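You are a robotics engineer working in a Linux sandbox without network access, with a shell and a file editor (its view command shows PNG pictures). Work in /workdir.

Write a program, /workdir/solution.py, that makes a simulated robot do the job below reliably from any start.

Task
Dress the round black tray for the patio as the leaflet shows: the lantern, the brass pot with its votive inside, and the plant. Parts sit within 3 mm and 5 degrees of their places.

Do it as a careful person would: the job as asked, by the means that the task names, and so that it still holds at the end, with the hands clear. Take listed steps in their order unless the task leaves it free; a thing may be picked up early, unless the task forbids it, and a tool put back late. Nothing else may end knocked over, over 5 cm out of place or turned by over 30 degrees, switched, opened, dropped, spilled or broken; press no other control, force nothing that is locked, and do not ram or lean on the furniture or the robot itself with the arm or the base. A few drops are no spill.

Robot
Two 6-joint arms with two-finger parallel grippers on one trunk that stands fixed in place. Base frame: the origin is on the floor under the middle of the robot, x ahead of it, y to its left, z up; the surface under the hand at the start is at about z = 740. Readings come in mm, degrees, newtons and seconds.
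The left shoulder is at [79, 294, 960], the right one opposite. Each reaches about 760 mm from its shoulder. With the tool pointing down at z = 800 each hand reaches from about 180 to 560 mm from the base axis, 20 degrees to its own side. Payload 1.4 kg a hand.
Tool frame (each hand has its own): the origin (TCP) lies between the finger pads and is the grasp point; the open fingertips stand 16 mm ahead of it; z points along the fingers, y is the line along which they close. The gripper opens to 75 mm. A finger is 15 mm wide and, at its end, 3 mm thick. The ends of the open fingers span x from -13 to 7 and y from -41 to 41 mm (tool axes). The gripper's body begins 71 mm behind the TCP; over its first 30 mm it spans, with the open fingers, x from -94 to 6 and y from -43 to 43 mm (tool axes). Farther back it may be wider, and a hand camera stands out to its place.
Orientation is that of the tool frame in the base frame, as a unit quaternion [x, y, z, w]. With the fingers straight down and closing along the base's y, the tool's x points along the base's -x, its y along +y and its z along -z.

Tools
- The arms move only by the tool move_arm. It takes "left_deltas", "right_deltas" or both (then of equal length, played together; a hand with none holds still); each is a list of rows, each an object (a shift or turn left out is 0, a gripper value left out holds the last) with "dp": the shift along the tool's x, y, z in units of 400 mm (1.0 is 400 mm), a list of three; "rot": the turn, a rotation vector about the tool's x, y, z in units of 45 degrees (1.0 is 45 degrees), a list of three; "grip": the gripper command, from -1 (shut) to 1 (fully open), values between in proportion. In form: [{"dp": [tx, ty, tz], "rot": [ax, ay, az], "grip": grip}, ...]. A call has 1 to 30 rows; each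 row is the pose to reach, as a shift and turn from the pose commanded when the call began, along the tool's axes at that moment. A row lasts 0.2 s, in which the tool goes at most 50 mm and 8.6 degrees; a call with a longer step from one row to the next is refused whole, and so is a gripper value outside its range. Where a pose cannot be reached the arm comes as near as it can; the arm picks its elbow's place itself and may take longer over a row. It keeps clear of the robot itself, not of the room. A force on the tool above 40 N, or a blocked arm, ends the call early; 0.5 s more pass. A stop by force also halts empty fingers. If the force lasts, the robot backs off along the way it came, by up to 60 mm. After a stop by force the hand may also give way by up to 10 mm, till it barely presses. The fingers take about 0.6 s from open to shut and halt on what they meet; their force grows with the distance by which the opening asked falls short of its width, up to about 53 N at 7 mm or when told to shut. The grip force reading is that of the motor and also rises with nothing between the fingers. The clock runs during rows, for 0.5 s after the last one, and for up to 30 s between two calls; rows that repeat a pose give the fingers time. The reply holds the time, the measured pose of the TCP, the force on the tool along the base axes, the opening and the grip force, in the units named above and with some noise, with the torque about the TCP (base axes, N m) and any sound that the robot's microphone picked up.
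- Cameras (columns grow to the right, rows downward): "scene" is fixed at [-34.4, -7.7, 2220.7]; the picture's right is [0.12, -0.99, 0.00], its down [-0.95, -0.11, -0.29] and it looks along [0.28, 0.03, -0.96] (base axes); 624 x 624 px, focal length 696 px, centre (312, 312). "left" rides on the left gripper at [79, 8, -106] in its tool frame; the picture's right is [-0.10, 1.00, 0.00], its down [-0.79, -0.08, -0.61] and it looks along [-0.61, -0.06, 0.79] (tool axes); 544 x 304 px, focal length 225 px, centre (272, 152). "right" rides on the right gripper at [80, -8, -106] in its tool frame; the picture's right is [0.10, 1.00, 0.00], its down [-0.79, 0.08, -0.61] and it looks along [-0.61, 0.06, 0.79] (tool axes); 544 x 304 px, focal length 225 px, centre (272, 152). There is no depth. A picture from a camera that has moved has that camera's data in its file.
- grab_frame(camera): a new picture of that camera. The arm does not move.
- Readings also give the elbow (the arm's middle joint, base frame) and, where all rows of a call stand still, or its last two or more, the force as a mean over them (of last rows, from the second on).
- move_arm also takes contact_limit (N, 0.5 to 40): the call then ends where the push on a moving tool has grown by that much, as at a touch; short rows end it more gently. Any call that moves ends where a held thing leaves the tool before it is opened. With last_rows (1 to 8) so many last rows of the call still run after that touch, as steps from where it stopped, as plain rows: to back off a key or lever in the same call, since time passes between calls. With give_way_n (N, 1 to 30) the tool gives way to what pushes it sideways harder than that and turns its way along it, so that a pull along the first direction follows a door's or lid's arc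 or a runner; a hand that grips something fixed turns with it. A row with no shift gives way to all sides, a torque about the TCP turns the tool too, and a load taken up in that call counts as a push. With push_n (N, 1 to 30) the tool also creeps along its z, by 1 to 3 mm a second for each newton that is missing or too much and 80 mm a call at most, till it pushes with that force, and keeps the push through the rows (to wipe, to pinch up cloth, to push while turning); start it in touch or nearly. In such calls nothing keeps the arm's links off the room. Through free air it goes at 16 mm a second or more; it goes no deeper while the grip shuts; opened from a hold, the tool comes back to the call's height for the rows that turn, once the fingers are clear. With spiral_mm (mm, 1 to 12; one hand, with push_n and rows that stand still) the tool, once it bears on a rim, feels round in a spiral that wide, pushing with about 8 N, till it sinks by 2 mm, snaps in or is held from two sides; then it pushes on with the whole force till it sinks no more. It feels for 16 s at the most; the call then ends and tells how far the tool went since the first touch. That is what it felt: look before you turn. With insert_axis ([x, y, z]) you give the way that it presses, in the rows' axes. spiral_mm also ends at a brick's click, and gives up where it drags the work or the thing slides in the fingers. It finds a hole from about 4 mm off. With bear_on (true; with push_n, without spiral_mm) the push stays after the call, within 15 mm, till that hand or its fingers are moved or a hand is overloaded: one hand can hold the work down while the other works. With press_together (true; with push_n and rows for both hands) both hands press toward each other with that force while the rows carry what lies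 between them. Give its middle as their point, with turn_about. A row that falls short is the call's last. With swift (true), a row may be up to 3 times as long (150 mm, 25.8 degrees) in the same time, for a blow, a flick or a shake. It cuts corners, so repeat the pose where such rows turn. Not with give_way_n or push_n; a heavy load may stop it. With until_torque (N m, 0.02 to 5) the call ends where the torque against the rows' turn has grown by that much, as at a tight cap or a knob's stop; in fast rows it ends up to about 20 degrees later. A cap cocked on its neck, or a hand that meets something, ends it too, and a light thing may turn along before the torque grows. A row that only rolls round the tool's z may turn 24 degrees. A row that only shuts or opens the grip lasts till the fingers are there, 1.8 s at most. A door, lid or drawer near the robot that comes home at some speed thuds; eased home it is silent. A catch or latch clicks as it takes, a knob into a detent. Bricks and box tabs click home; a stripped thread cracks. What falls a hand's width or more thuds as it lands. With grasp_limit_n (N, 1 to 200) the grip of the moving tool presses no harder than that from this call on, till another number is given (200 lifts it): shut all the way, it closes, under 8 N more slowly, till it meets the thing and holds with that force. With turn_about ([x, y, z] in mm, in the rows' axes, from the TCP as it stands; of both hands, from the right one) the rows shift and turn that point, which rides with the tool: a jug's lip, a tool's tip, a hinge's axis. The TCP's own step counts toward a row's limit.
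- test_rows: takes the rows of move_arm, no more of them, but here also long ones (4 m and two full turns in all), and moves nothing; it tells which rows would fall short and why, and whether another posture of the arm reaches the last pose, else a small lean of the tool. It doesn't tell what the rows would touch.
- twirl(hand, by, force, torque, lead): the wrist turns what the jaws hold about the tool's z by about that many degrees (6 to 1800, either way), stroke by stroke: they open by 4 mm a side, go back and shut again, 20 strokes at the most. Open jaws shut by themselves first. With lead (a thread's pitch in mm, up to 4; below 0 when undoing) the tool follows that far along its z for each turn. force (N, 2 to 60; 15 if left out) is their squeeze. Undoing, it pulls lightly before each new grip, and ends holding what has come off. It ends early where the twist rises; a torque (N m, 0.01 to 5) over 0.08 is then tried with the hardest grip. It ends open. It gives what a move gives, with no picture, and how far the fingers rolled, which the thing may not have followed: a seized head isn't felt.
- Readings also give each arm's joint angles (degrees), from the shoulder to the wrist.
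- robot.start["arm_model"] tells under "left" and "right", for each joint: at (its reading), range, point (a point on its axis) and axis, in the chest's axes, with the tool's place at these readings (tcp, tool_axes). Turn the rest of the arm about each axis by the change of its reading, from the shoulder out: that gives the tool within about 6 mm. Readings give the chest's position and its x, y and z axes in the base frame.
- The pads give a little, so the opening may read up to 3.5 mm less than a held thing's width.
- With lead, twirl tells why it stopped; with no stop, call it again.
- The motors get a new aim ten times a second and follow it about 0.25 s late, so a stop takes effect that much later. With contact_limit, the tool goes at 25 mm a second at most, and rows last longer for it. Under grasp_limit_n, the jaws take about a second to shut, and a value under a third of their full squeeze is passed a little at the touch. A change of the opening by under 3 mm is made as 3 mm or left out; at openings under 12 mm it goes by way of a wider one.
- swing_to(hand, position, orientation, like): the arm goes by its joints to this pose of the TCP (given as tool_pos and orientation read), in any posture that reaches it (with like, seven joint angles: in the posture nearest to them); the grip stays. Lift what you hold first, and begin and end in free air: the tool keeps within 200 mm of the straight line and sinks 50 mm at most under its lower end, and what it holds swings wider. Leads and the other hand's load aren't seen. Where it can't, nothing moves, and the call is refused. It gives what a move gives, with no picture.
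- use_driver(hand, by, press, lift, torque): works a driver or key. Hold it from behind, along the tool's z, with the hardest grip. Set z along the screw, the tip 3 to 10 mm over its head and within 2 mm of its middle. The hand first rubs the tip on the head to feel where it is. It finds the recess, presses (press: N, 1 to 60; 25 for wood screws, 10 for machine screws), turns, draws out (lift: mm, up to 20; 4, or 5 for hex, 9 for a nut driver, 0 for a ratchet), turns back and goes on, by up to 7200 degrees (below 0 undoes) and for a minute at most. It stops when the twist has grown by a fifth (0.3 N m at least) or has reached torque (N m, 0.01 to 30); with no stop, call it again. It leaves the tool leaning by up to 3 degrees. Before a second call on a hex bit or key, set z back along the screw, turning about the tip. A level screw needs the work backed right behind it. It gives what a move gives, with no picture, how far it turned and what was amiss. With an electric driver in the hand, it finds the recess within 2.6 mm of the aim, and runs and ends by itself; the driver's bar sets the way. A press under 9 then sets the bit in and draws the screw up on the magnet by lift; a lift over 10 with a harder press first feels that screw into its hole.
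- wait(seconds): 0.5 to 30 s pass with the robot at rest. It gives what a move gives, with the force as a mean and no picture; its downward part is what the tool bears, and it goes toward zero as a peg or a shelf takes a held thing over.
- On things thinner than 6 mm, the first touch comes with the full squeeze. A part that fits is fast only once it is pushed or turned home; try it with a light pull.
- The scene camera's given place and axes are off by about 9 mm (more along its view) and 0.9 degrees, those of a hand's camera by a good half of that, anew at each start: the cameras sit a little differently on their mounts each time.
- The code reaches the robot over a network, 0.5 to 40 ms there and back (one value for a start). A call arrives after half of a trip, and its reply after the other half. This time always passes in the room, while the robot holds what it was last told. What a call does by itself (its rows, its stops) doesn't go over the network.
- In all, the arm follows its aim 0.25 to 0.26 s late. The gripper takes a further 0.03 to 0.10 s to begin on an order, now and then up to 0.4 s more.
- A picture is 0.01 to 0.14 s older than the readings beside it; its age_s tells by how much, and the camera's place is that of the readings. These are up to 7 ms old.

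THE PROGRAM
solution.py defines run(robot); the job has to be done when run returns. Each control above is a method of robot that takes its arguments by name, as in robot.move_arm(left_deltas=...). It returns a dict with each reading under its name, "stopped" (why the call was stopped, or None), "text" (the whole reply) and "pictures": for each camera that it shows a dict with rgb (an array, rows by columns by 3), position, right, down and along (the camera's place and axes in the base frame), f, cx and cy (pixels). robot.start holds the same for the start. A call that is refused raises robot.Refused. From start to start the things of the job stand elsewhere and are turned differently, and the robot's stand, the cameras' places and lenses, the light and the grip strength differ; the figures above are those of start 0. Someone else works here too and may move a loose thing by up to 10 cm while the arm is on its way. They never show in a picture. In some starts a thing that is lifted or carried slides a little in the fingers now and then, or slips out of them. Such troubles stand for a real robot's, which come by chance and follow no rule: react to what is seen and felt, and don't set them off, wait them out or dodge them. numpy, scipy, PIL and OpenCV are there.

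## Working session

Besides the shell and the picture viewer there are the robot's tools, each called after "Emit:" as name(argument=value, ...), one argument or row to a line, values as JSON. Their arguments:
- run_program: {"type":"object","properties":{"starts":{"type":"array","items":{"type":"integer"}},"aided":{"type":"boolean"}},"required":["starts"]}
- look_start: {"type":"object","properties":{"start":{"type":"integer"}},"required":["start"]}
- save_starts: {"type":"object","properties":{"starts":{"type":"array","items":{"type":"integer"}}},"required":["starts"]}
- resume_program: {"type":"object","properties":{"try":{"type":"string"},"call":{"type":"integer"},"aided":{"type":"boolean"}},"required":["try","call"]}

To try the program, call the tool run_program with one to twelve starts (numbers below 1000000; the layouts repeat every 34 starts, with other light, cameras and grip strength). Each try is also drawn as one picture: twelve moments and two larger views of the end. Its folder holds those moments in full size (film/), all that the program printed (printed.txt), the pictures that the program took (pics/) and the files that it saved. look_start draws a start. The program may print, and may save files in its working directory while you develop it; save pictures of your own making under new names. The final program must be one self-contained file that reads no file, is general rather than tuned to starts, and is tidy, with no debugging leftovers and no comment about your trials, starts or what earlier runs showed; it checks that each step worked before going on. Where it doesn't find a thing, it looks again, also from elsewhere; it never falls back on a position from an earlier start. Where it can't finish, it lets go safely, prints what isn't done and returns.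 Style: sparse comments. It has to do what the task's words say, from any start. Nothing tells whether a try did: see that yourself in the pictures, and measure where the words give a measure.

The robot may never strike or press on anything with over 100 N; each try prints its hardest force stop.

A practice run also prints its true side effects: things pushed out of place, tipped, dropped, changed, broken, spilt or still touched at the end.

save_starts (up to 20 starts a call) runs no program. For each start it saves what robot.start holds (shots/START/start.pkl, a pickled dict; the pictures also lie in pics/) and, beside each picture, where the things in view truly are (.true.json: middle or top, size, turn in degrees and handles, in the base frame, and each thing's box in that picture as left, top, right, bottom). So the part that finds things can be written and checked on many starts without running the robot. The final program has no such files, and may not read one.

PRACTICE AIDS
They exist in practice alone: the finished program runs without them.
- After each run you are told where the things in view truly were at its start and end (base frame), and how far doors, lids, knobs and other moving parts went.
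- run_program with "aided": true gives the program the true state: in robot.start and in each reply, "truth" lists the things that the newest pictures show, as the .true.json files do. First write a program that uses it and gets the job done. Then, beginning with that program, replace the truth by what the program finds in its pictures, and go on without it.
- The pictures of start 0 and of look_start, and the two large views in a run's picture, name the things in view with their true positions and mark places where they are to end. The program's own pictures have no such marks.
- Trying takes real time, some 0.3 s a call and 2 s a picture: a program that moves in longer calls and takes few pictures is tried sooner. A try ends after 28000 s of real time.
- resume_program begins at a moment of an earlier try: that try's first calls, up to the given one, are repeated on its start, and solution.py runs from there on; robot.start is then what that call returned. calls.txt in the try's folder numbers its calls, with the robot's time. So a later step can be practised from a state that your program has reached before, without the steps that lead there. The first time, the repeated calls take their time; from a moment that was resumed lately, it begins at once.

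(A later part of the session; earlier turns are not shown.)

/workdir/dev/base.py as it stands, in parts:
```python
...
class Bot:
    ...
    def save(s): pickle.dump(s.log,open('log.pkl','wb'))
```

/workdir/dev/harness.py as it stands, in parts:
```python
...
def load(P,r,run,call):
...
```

```bash
cd /workdir && ls && ls runs | tail -12 && ls runs/032_start304 && cat runs/032_start304/printed.txt && wc -l runs/032_start304/calls.txt
```

```text
acc.py
build.py
dev
e1.py
e2.py
e3.py
ed.py
lg.sh
mem.sh
pics
rp.py
runs
shots
solution.py
src
start0
t1.py
t10.py
t100.py
t101.py
t102.py
t11.py
t12.py
t13.py
t14.py
t15.py
t16.py
t17.py
t18.py
t19.py
t2.py
t20.py
t21.py
t22.py
t23.py
t24.py
t25.py
t26.py
t27.py
t3.py
t30.py
t31.py
t32.py
t4.py
t40.py
t41.py
t42.py
t43.py
t44.py
t45.py
t46.py
t47.py
t48.py
t5.py
t50.py
t51.py
t52.py
t53.py
t54.py
t55.py
t56.py
t57.py
t58.py
t6.py
t60.py
t61.py
t62.py
t63.py
t64.py
t65.py
t66.py
t67.py
t68.py
t69.py
t7.py
t70.py
t71.py
t72.py
t73.py
t74.py
t75.py
t76.py
t77.py
t78.py
t79.py
t8.py
t80.py
t81.py
t82.py
t83.py
t84.py
t85.py
t86.py
t87.py
t88.py
t89.py
t9.py
t90.py
t91.py
t92.py
t93.py
t94.py
t95.py
t96.py
t97.py
t98.py
t99.py
tab.py
tmp
tools_m.py
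v000.jpg
031_start227
031_start237
032_start300
032_start301
032_start302
032_start303
032_start304
032_start305
032_start306
032_start307
032_start308
032_start309
calls.txt
film
film.png
pics
printed.txt
solution.py
The tray is dressed.
653 runs/032_start304/calls.txt
```

```bash
cd /workdir && for s in 300 301 302 303 304 305 306 307 308 309; do echo "== $s $(wc -l < runs/032_start$s/calls.txt)"; cat runs/032_start$s/printed.txt | cut -c1-200; grep -i -c "left the tool" runs/032_start$s/calls.txt; done; head -20 runs/032_start304/calls.txt
```

```text
== 300 616
The tray is dressed.
0
== 301 676
The tray is dressed.
0
== 302 665
The tray is dressed.
0
== 303 690
The tray is dressed.
0
== 304 653
The tray is dressed.
0
== 305 579
The tray is dressed.
0
== 306 638
The tray is dressed.
0
== 307 646
The tray is dressed.
0
== 308 864
The tray is dressed.
0
== 309 775
The tray is dressed.
0
1 4.4 s move_arm
2 8.0 s move_arm
3 8.0 s grab_frame
4 13.1 s move_arm
5 13.2 s grab_frame
6 18.1 s move_arm
7 18.1 s grab_frame
8 21.5 s move_arm
9 21.5 s grab_frame
10 24.1 s move_arm
11 24.1 s grab_frame
12 27.0 s move_arm
13 27.0 s grab_frame
14 29.4 s move_arm
15 29.5 s grab_frame
16 32.5 s move_arm
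17 32.5 s grab_frame
18 36.3 s move_arm
19 41.5 s move_arm
20 41.5 s grab_frame
```

View /workdir/runs/032_start304/film.png

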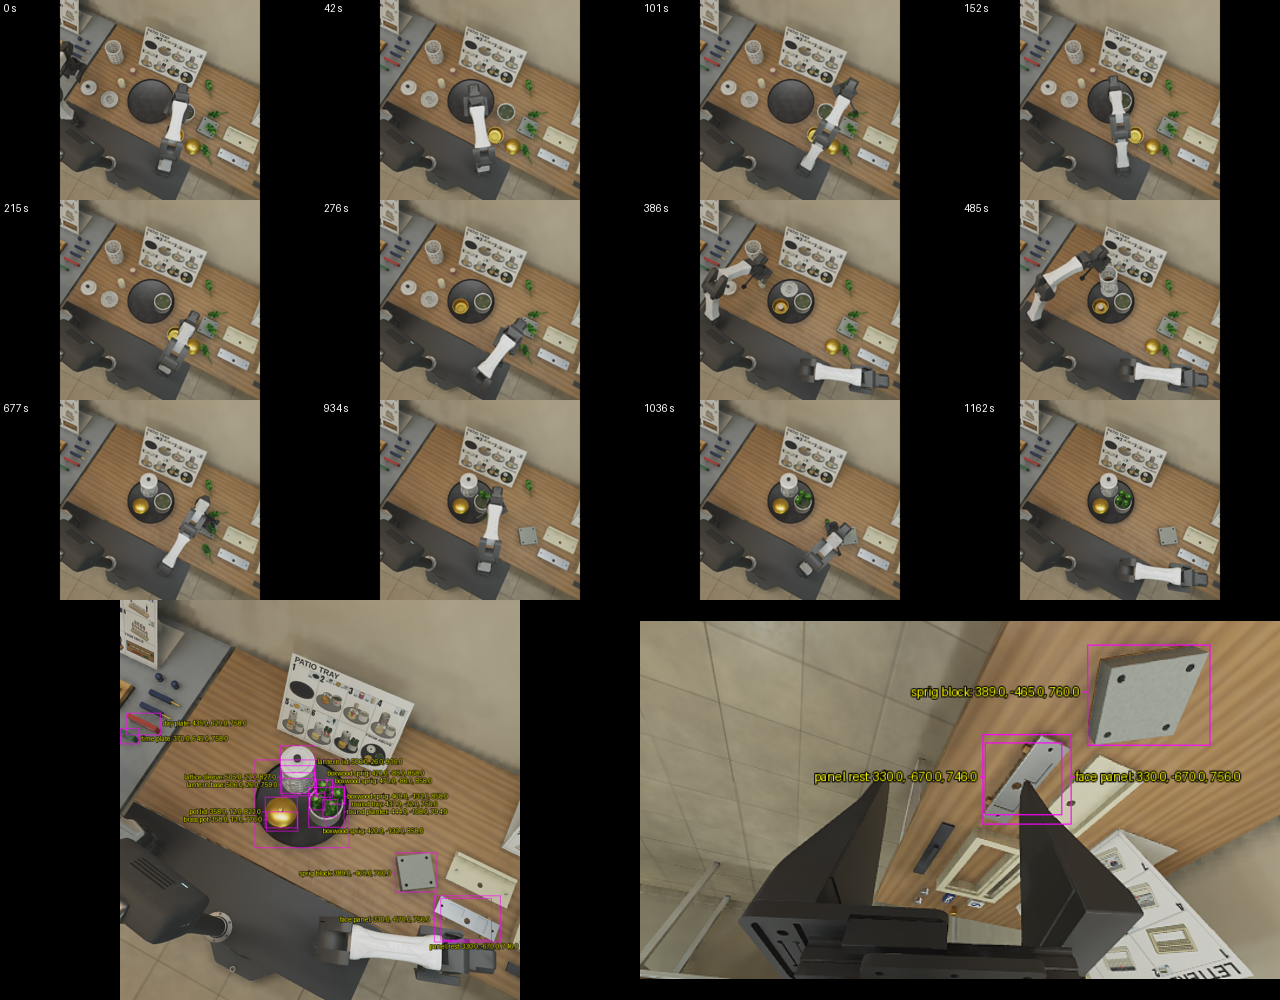

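```bash
cd /workdir && ls runs/032_start304/film runs/032_start304/pics | head -40; ls runs/032_start304/pics | wc -l; wc -l src/*
```

```text
runs/032_start304/film:
00_0s.png
01_42s.png
02_101s.png
03_152s.png
04_215s.png
05_276s.png
06_386s.png
07_485s.png
08_677s.png
09_934s.png
10_1036s.png
11_1162s.png

runs/032_start304/pics:
000_left.json
000_left.png
000_right.json
000_right.png
000_scene.json
000_scene.png
004_left.json
004_left.png
007_left.json
007_left.png
009_left.json
009_left.png
012_left.json
012_left.png
014_left.json
014_left.png
017_left.json
017_left.png
019_left.json
019_left.png
022_left.json
022_left.png
026_right.json
026_right.png
028_right.json
564
   203 src/a_geom.py
   189 src/b_shapes.py
   232 src/c_arm.py
   238 src/d_vision.py
   365 src/e_scene.py
   190 src/f_plan.py
   392 src/g_hands.py
   124 src/h_sprigs.py
   387 src/i_job.py
  2320 total
```

```bash
cd /workdir && awk '$2>640 && $2<960' runs/032_start304/calls.txt | awk '{printf "%s:%s:%s ", $1,$2,substr($4,1,4)}' | fold -w 200; echo; ls runs/032_start304/pics/*.png | sed 's/.*\///' | tr '\n' ' ' | fold -w 200 | tail -8; cat runs/032_start304/pics/004_left.json
```

```text
357:641.8:move 358:641.9:grab 359:644.8:move 360:644.8:grab 361:647.3:move 362:647.3:grab 363:650.3:move 364:650.4:grab 365:652.7:move 366:652.7:grab 367:655.2:move 368:655.2:grab 369:661.6:move 370:6
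61.6:grab 371:663.8:move 372:663.8:grab 373:667.8:move 374:667.8:grab 375:670.2:move 376:670.3:grab 377:673.7:move 378:673.7:grab 379:675.5:move 380:676.7:move 381:677.8:move 382:677.9:grab 383:681.0:
move 384:681.0:grab 385:688.1:move 386:692.1:move 387:692.1:grab 388:698.5:move 389:698.5:grab 390:700.3:move 391:700.3:grab 392:702.0:move 393:702.1:grab 394:704.2:move 395:704.2:grab 396:705.9:move 
397:706.0:grab 398:707.7:move 399:707.7:grab 400:709.4:move 401:709.5:grab 402:711.2:move 403:711.2:grab 404:713.4:move 405:713.5:grab 406:715.6:move 407:715.6:grab 408:718.0:move 409:719.8:move 410:7
22.9:move 411:724.7:move 412:724.7:grab 413:726.5:move 414:726.5:grab 415:728.2:move 416:728.2:grab 417:730.5:move 418:730.6:grab 419:736.9:move 420:740.8:move 421:740.8:grab 422:743.1:move 423:743.2:
grab 424:747.5:move 425:747.5:grab 426:749.9:move 427:750.0:grab 428:753.4:move 429:753.4:grab 430:755.2:move 431:756.4:move 432:757.5:move 433:757.5:grab 434:760.6:move 435:760.7:grab 436:767.8:move 
437:770.7:move 438:770.8:grab 439:777.7:move 440:778.7:move 441:778.7:grab 442:782.9:move 443:782.9:grab 444:787.1:move 445:787.2:grab 446:789.5:move 447:789.6:grab 448:791.3:move 449:791.3:grab 450:7
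93.0:move 451:793.1:grab 452:794.8:move 453:794.8:grab 454:796.5:move 455:796.6:grab 456:798.9:move 457:799.0:grab 458:801.1:move 459:801.1:grab 460:803.9:move 461:805.7:move 462:808.4:move 463:810.2:
move 464:810.2:grab 465:811.9:move 466:811.9:grab 467:813.5:move 468:813.6:grab 469:815.8:move 470:815.9:grab 471:822.6:move 472:823.7:move 473:829.7:move 474:829.7:grab 475:832.0:move 476:832.0:grab 
477:838.1:move 478:838.1:grab 479:840.5:move 480:840.5:grab 481:842.8:move 482:842.8:grab 483:844.6:move 484:845.7:move 485:846.9:move 486:846.9:grab 487:850.0:move 488:850.0:grab 489:856.9:move 490:8
61.0:move 491:861.1:grab 492:864.2:move 493:865.9:move 494:868.3:move 495:868.3:grab 496:871.0:move 497:871.1:grab 498:872.8:move 499:872.9:grab 500:875.0:move 501:875.0:grab 502:881.7:move 503:882.9:
move 504:882.9:grab 505:885.2:move 506:885.2:grab 507:888.7:move 508:888.8:grab 509:892.7:move 510:892.7:grab 511:896.8:move 512:896.8:grab 513:900.9:move 514:902.6:move 515:905.7:move 516:908.0:move 
517:908.1:grab 518:910.1:move 519:910.2:grab 520:913.0:move 521:913.0:grab 522:915.3:move 523:915.4:grab 524:918.8:move 525:918.9:grab 526:920.8:move 527:922.0:move 528:923.1:move 529:923.1:grab 530:9
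26.3:move 531:926.3:grab 532:933.6:move 533:939.4:move 534:939.4:grab 535:946.2:move 536:948.8:move 537:948.8:grab 538:955.9:move 
left.png 439_left.png 441_left.png 443_left.png 445_left.png 448_left.png 450_left.png 455_right.png 457_right.png 459_right.png 461_left.png 464_right.png 466_right.png 468_right.png 470_right.png 47
3_right.png 477_right.png 479_right.png 482_right.png 485_left.png 487_left.png 489_left.png 491_left.png 493_left.png 495_left.png 498_left.png 500_left.png 502_left.png 504_left.png 509_right.png 51
1_right.png 513_right.png 515_left.png 519_right.png 521_right.png 524_right.png 526_right.png 528_right.png 532_right.png 534_right.png 537_right.png 541_right.png 543_right.png 545_right.png 547_rig
ht.png 551_right.png 553_right.png 555_right.png 557_right.png 559_right.png 564_right.png 566_right.png 568_right.png 570_right.png 572_right.png 576_right.png 578_right.png 582_right.png 585_left.pn
g 589_left.png 591_left.png 593_left.png 595_left.png 597_left.png 599_left.png 601_left.png 607_right.png 609_right.png 611_right.png 613_left.png 618_right.png 620_right.png 622_right.png 624_right.
png 626_right.png 628_right.png 632_right.png 634_right.png 638_right.png 642_right.png 644_right.png 646_right.png 648_right.png 650_right.png 652_right.png 654_right.png 658_right.png 660_right.png 
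663_right.png 665_left.png 668_left.png 670_left.png 672_left.png 674_left.png 676_left.png 678_left.png 680_left.png 682_left.png 684_left.png 689_right.png 691_right.png 693_right.png 695_left.png 7
00_left.png 704_right.png {"position": [171.4, 223.7, 1100.2], "right": [0.5315, 0.8471, -0.0043], "down": [0.5462, -0.3388, 0.7661], "along": [0.6474, -0.4096, -0.6427], "f": 224.7, "cx": 272.0, "cy": 152.0, "age_s": 0.05}
```

```bash
cd /workdir && cat src/i_job.py
```

```text
# ---------------------------------------------------------------- the job

FLOOR = 5.
PLAN = (7.7, -84.7), (-76.7, 35.8), (69.9, 48.3)  # the leaflet's plant, pot and lantern, from the tray's middle
SWEEP = (660, 110, 30), (630, 380, 25), (440, 440, 5), (430, 240, 5), (270, 360, 0)
SPRIG_SWEEP = (340, -380, 38), (200, -490, 20), (120, -270, 15), (-20, -400, 5), (-90, -520, 0)
SEARCH_ORDER = 'leaflet', 'planter', 'sleeve', 'pot', 'lantern base', 'lantern lid', 'pot lid', 'candle', 'votive', 'block'


class Job(Gardener):
    """The leaflet's steps, each checked and tried again if it went wrong."""

    def __init__(self, robot):
        super().__init__(robot)
        tray, pot, base, sleeve = (self.parts[name] for name in ('tray', 'pot', 'lantern base', 'sleeve'))
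        self.redos_left = 4
        right, front, back = (Seat(tray, (x, y, FLOOR)) for x, y in PLAN)
        self.seats = {'planter': right, 'pot': front, 'lantern base': back,
                      'votive': Seat(pot, (0, 0, 5), 7.5, 57, front), 'candle': Seat(base, (0, 0, 7), 20.5, 0, back),
                      'sleeve': Seat(base, (0, 0, 7), 8.5, 90, back),
                      'pot lid': Seat(pot, (0, 0, 54.7), 7, 0, front), 'lantern lid': Seat(sleeve, (0, 0, 142.7), 7, 0, back)}

    def survey(self, arm, spots, distance=400, lowest=None, bearing=None):
        """Pictures of spots of the table, leaving out those that the camera cannot get to."""
        views = []
        for x, y, slant in spots:
            try:
                self.view_from(arm, np.array([x, y, TABLE]), distance, slant, row=78, bearing=bearing,
                               lowest=lowest or (940 if x < 500 else 990), through=self.known())
                views.append(self.look(arm))
            except Trouble as trouble:
                dbg('skipped view', x, y, trouble)
        return views

    def sweep(self, arm, jitter=0.):
        """Pictures of an arm's side of the table."""
        self.park(self.other(arm))
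        spots = np.array(SWEEP) * [1, arm.side, 1] + [0, 40, 0]
        return self.survey(arm, spots + self.random.normal(size=spots.shape) * [jitter, jitter, 0], 400 - jitter)

    def calibrate(self, arm):
        """Looks at the tray from several sides."""
        self.park(self.other(arm))
        views = []
        for slant, twist in (20, 0), (10, 55), (28, -50), (5, -20), (35, 20), (15, 80):
            spot = np.array([400, 45 + 40 * arm.side, TABLE]) if self.tray.T is None else self.tray.spot()
            self.view_from(arm, spot, 370, slant, twist=twist * arm.side * RAD, row=95, lowest=975, through=self.known())
            views.append(self.look(arm, *[self.tray] * (self.tray.T is not None)))
            if self.tray.T is None:
                self.find(self.tray, views[-1:])
            if sum(self.sighted(view, self.tray) for view in views) == 3:
                self.learn_wood(views)
                return views
        self.tray.T = None
        raise Trouble('the tray was not found')

    def explore(self):
        views = []
        for arm in self.arms:
            views += self.calibrate(arm)[:1] + self.sweep(arm)
        for more in (True, True, False):
            for name in SEARCH_ORDER:
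                if self.parts[name].T is None:
                    self.find(self.parts[name], views)
            if all(part.T is not None for part in self.parts.values()) or not more:
                break
            views = self.sweep(self.right, 40) + self.sweep(self.left, 40)
        if self.leaflet.T is None:
            raise Trouble('the leaflet was not found')
        self.spot_sprigs()

    def loose_sprigs(self):
        return [sprig for sprig in self.sprigs if sprig not in self.placed]

    def spot_sprigs(self):
        """Finds the loose sprigs anew, also behind the leaflet and, after setbacks, on the tray."""
        arm, jitter = self.right, 12 * min(self.setbacks, 4)
        for either in self.arms:
            self.rise(either)
        self.park(self.left)
        views = []
        for spot, slant, distance, bearing in ((100, -200), 50, 300, -100), ((70, -230), 35, 260, -135):
            x, y = (self.leaflet.T @ [*spot, 0, 1])[:2] + self.random.normal(size=2) * jitter / 2
            views += self.survey(arm, [(x, y, slant)], distance + 20, 900, bearing * RAD)
        spots = np.array(SPRIG_SWEEP + ((0, -60, 15), (-60, -200, 10)) * (self.setbacks > 1), float)
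        spots[:, :2] += self.tray.spot()[:2] + self.random.normal(size=(len(spots), 2)) * jitter
        views += self.survey(arm, spots, 335, 920)
        if self.block.T is None or self.block.missed > 1:
            self.find(self.block, views)
        self.find_sprigs(views, self.loose_sprigs())

    def nearest_arm(self, spot):
        return min(self.arms, key=lambda arm: norm((arm.shoulder - spot) * [0, 1, 0] + [0, 30, 0]))

    def rise(self, arm):
        """Lifts a hand straight up, above all that may stand where it is not expected."""
        height = TABLE + 200 - arm.tool()[Z, 3]
        if height > 0:
            self.go(arm, self.raised(arm, arm.q, height))

    def end_views(self, thing):
        """Pictures of a lying part from above and from both its ends, which tell its top from its bottom."""
        x, y, _ = thing.middle()
        arm, heading = self.nearest_arm(thing.spot()), np.arctan2(thing.T[Y, Z], thing.T[X, Z])
        self.park(self.other(arm))
        return [view for slant, end in ((45, 0), (45, np.pi), (10, 0))
                for view in self.survey(arm, [(x, y, slant)], 170 + thing.shape.height, TABLE + 60, heading + end)]

    def search(self, thing):
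        """Looks for a lost part: around where it last was, then over the whole table."""
        last, thing.T = None if thing.T is None else thing.spot(), None
        seat = self.seats.get(thing.name)

        def spotted(views, near=None):
            if seat and seat.depth and seat.host in self.placed and self.find(thing, views, seat.spot()[Z] + 2, seat.spot(), 30, lean=3):
                return True
            levels = (TABLE, near), (TABLE + FLOOR, self.tray.spot())
            if any(self.find(thing, views, *level) for level in levels):
                return True
            for z, around in levels if thing.shape.on_side is not None else ():
                if self.find(thing, views, z, around, lying=True):
                    middle = thing.middle()
                    return self.find(thing, self.end_views(thing) + views[-2:], z, middle, lying=True)
            return len(views) > 4 and self.find(thing, views, TABLE + 9, near, lean=8)

        for arm in self.arms:
            self.rise(arm)
        if last is not None:
            arm, views = self.nearest_arm(last), []
            self.park(self.other(arm))
            for dx, dy in (0, 0), (70, 70), (-70, -70), (70, -70), (-70, 70):
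                views += self.survey(arm, [(last[X] + dx, last[Y] + dy, 5)], 330, 940)
                if len(views) > 1 and spotted(views, last):
                    return
        views = []
        for arm in self.arms:
            views += self.sweep(arm, 30) + self.survey(arm, [(*self.tray.spot()[:2], 10)])
        if not spotted(views):
            raise Trouble(f'the {thing.name} was not found')

    def inspect(self, thing, distance=210, times=None):
        """Looks at a thing from close by, and finds a part again if it has gone."""
        is_sprig = thing in self.sprigs
        wanted = times or 1 + is_sprig
        for slant in 15, 32, 5, 40, 22:
            if thing.T is None or thing.missed > 1:
                if is_sprig:
                    break
                self.search(thing)
            spot = thing.middle() + UP * thing.shape.height / 2 * thing.T[Z, Z] * (not is_sprig)
            arm = self.nearest_arm(spot)
            self.park(self.other(arm))
            self.view_from(arm, spot, distance, slant, through=[thing, *self.sprigs])
            missed = thing.missed
            if self.sighted(self.look(arm, thing), thing):
                thing.missed, wanted = 0, wanted - 1
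            else:
                thing.missed = max(thing.missed, missed + 1)
            if not wanted:
                return
        raise Trouble(f'the {thing.name} cannot be made out')

    def put_aside(self, thing, avoid):
        self.inspect(thing)
        _, arm, grasp = self.choose(thing, None, self.arms)
        if not arm:
            raise Trouble(f'the {thing.name} is out of reach')
        self.take(arm, thing, HOLDS[thing.name], grasp)
        self.put_down(arm, avoid)

    def stand_up(self, thing):
        """Sets a part that has fallen over upright, after turning it on the table if need be."""
        for _ in range(3):
            if thing.tilt() < 45 * RAD:
                return
            (_, hold, grasp), arm = min(((self.rearrangement(arm, thing), arm) for arm in self.arms), key=lambda option: option[0][0])
            dbg('stand up', thing.name, arm.name, _, hold and np.arccos(-grasp[2, 2]) / RAD)
            if not hold:
                self.make_room(thing, lambda: any(self.rearrangement(arm, thing)[1] for arm in self.arms))
            else:
                self.take(arm, thing, hold, grasp)
                self.put_down(arm)
            self.inspect(thing)
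        raise Trouble(f'the {thing.name} lies on its side')

    def make_room(self, thing, works):
        """Moves a neighbour without which taking a thing works, or else the thing itself, to a free place."""
        loose = [other for other in self.known() if other.name in self.seats and other not in self.placed]
        for other in sorted(loose, key=lambda other: norm(other.spot() - thing.spot()) or np.inf):
            if other is not thing:
                T, other.T = other.T, None
                helps, other.T = norm(T[:3, 3] - thing.spot()) < 300 and works(), T
            if (other is thing or helps) and self.choose(other, None, self.arms)[1]:
                return self.put_aside(other, thing)
        raise Trouble(f'the {thing.name} is out of reach')

    def sits(self, arm, thing, seat):
        """Whether a part that has been let go shows in its place."""
        self.rest(thing, seat.host, seat.spot, 1. if seat.depth else 100.)
        views = [self.look(arm, seat.host, thing)]
        for slant in (0, 20):
            self.view_from(arm, thing.spot() + [0, 0, thing.shape.height], 300 - 50 * bool(seat.depth), slant, row=85, through=self.known())
            views.append(self.look(arm, seat.host, thing))
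            if self.sighted(views[-1], thing):
                break
        seat.miss(thing)  # dbg
        off = thing.spot() - seat.target()
        twist = wrap(np.arctan2(thing.T[Y, X], thing.T[X, X]), np.pi / 2) if thing is self.planter else 0
        return (any(self.sighted(view, thing) for view in views) and norm(off[:2]) < seat.leeway + .3 + .2 * self.setbacks
                and abs(off[Z]) < 2.5 and max(thing.tilt(), abs(twist)) < 2.5 * RAD)

    def fit_part(self, name):
        thing, seat = self.parts[name], self.seats[name]
        if seat.host.missed and not self.covered(seat.host):
            self.inspect(seat.host, 210 + seat.host.shape.radius)
        self.inspect(thing)
        self.stand_up(thing)
        if not self.choose(thing, seat, self.arms)[1]:
            self.make_room(thing, lambda: self.choose(thing, seat, self.arms)[1])
            self.inspect(thing)
        _, arm, grasp = self.choose(thing, seat, self.arms)
        if not arm:
            raise Trouble(f'the {name} is out of reach')
        self.take(arm, thing, HOLDS[name], grasp)
        self.lower(arm, seat)
        self.let_go(arm)
        if not self.sits(arm, thing, seat):
            raise Trouble(f'the {name} is not in its place')
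        self.placed[thing] = seat
        dbg('placed', name, [(other.name, round(norm((other.spot() - seat.root.spot())[:2]), 1)) for other in self.stack(seat)])

    def strayed(self, thing):
        """Whether a part that has been placed is no longer where the plan has it."""
        if thing.T is None:
            return True
        off = thing.spot() - self.placed[thing].root.spot()
        return thing not in self.sprigs and (norm(off[:2]) > 2.8 or thing.tilt() > 4 * RAD)

    def undo_strays(self):
        """Frees the first part that has strayed of what stands over it, so that it is set anew."""
        planted = len(self.loose_sprigs()) < len(self.sprigs)
        for lowest, seat in self.placed.items():
            if lowest in self.sprigs or lowest is self.planter and planted or not self.redos_left:
                continue
            if lowest.missed > 2 and not self.covered(lowest):
                self.persist(self.inspect, lowest, 260)
            if self.strayed(lowest):
                dbg('UNSTACK', lowest.name)
                self.redos_left -= 1
                stack = self.stack(seat)
                for thing in stack[:stack.index(lowest):-1]:
                    del self.placed[thing]
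                    self.persist(self.put_aside, thing, lowest)
                del self.placed[lowest]
                return

    def ready_sprig(self, arm, seat):
        """A sprig that lies well for planting. If none does, one is laid out anew.

        Those that stand in the block come last: pulling at them may jolt others off it.
        """
        for turns_left in (2, 1, 0):
            if any(sprig.T is None or sprig.missed for sprig in self.loose_sprigs()):
                self.spot_sprigs()
            loose = [sprig for sprig in self.loose_sprigs() if sprig.T is not None]
            if not loose:
                raise Trouble('no more sprigs were found')
            for sprig in filter(seat.holds, loose):
                return sprig
            loose = [sprig for sprig in loose if sprig.tilt() > 8 * RAD or self.setbacks > 3] or loose
            cost, sprig = min(((self.choose(sprig, seat, [arm])[0], sprig) for sprig in loose), key=lambda option: option[0])
            if cost < 15 - 4 * turns_left + self.setbacks or not turns_left:
                break
            better, other = min(((self.rearrangement(arm, sprig)[0], sprig) for sprig in loose), key=lambda option: option[0])
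            if not np.isfinite(better) or better > cost + 4:
                break
            self.inspect(other)
            _, hold, grasp = self.rearrangement(arm, other)
            dbg('rearrange', better, hold and hold.width, hold is ASKEW)
            if hold:
                self.take(arm, other, hold, grasp)
                self.lay_down(arm)
                self.inspect(other, times=1)
        return sprig

    def fit_sprig(self, seat):
        arm, views = self.right, []
        sprig = self.ready_sprig(arm, seat)
        if not seat.holds(sprig):
            self.inspect(sprig)
            grasp = self.choose(sprig, seat, [arm])[2]
            if grasp is None:
                raise Trouble('no sprig is within reach')
            self.take(arm, sprig, HOLDS['sprig'], grasp)
            views.append(self.plant(arm, seat))
        if not (self.shows_planted(sprig, views) and seat.holds(sprig)):
            sprig.missed = 1
            raise Trouble('a sprig is not in its hole')
        self.socket(sprig, seat.spot())
        self.placed[sprig] = seat
        dbg('placed sprig')

    def free_hands(self):
        """Puts down what the hands hold and draws them back."""
        for arm, gently in itertools.product(self.arms, (True, True, False)):
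            try:
                if arm.held and arm.grips() and gently:
                    self.put_down(arm)
                elif arm.hold:
                    if arm.held and arm.grips():
                        self.sink(arm)
                    if arm.held:
                        arm.held.missed = 1
                    self.let_go(arm)
            except Trouble as trouble:
                dbg('TROUBLE in recovery', trouble)

    def persist(self, step, *arguments):
        """Tries a step until it has worked."""
        for self.setbacks in range(8):
            try:
                return step(*arguments)
            except (Trouble, ValueError) as trouble:
                dbg('TROUBLE', repr(trouble), trace=not isinstance(trouble, Trouble))
                last = trouble
                self.free_hands()
        raise last

    def fit_parts(self):
        while to_do := [name for name in self.seats if self.parts[name] not in self.placed]:
            self.persist(self.fit_part, to_do[0])
            self.undo_strays()

    def fit_sprigs(self):
        for sprig in self.loose_sprigs():
            sprig.missed = 1
        for seat in self.holes():
            if all(norm(seat.spot() - taken.spot()) > 20 for taken in self.placed.values()):
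                self.persist(self.fit_sprig, seat)

    def review(self):
        """Looks over the finished tray. A sprig that does not show no longer counts as placed."""
        views = []
        for arm in self.arms:
            self.park(self.other(arm))
            self.view_from(arm, self.tray.spot() + [0, 0, 90], 300, 10, row=95, through=self.known())
            views.append(self.look(arm, self.tray, self.parts['lantern lid'], self.parts['pot lid']))
        for sprig in self.sprigs:
            if sprig in self.placed and not self.shows_planted(sprig, views):
                del self.placed[sprig]
        dbg('review', [(thing.name, round(float(norm((thing.spot() - seat.root.spot())[:2])), 1), thing.missed) for thing, seat in self.placed.items()])

    def left_over(self):
        things = [self.parts[name] for name in self.seats] + self.sprigs
        return [thing.name for thing in things if thing not in self.placed or self.strayed(thing)]

    def dress(self):
        self.persist(self.explore)
        for last_round in False, True:
            self.fit_parts()
            self.fit_sprigs()
            self.persist(self.review)
            if last_round or not self.left_over():
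                return
            self.undo_strays()

    def finish(self):
        for arm in self.arms:
            try:
                self.park(arm)
            except Trouble as trouble:
                print(f'Not parked: {trouble}.')
        missing = self.left_over()
        print(f'Not in place: {", ".join(missing)}.' if missing else 'The tray is dressed.')


def run(robot):
    job = Job(robot)
    try:
        job.dress()
    except Exception as trouble:
        dbg('TROUBLE, the last', repr(trouble), trace=True)
        print(f'Stopped: {trouble}.')
        job.free_hands()
    job.finish()
```

```bash
cd /workdir && cat > t103.py <<'E'
import sys, glob, json, os
from PIL import Image, ImageDraw
run, a, b = sys.argv[1], int(sys.argv[2]), int(sys.argv[3])
cols = int(sys.argv[4]) if len(sys.argv) > 4 else 5
fs = [f for f in sorted(glob.glob(f'runs/{run}/pics/*_right.png')) if a <= int(os.path.basename(f).split('_')[0]) <= b]
w, h = 1500 // cols, int(1500 // cols * 304 / 544)
sheet = Image.new('RGB', (cols * w, -(-len(fs) // cols) * h))
for i, f in enumerate(fs):
    im = Image.open(f).convert('RGB').resize((w, h))
    j = json.load(open(f[:-3] + 'json'))
    ImageDraw.Draw(im).text((3, 3), os.path.basename(f)[:-4] + ' %d %d %d' % tuple(j['position']), fill=(255, 255, 0))
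    sheet.paste(im, (i % cols * w, i // cols * h))
sheet.save('tmp/sheet.png'); print(len(fs), sheet.size)
E
python t103.py 032_start304 400 560 6; ls runs/032_start304/pics/*.png | wc -l; grep -c grab runs/032_start304/calls.txt
```

```text
44 (1500, 1112)
282
279
```

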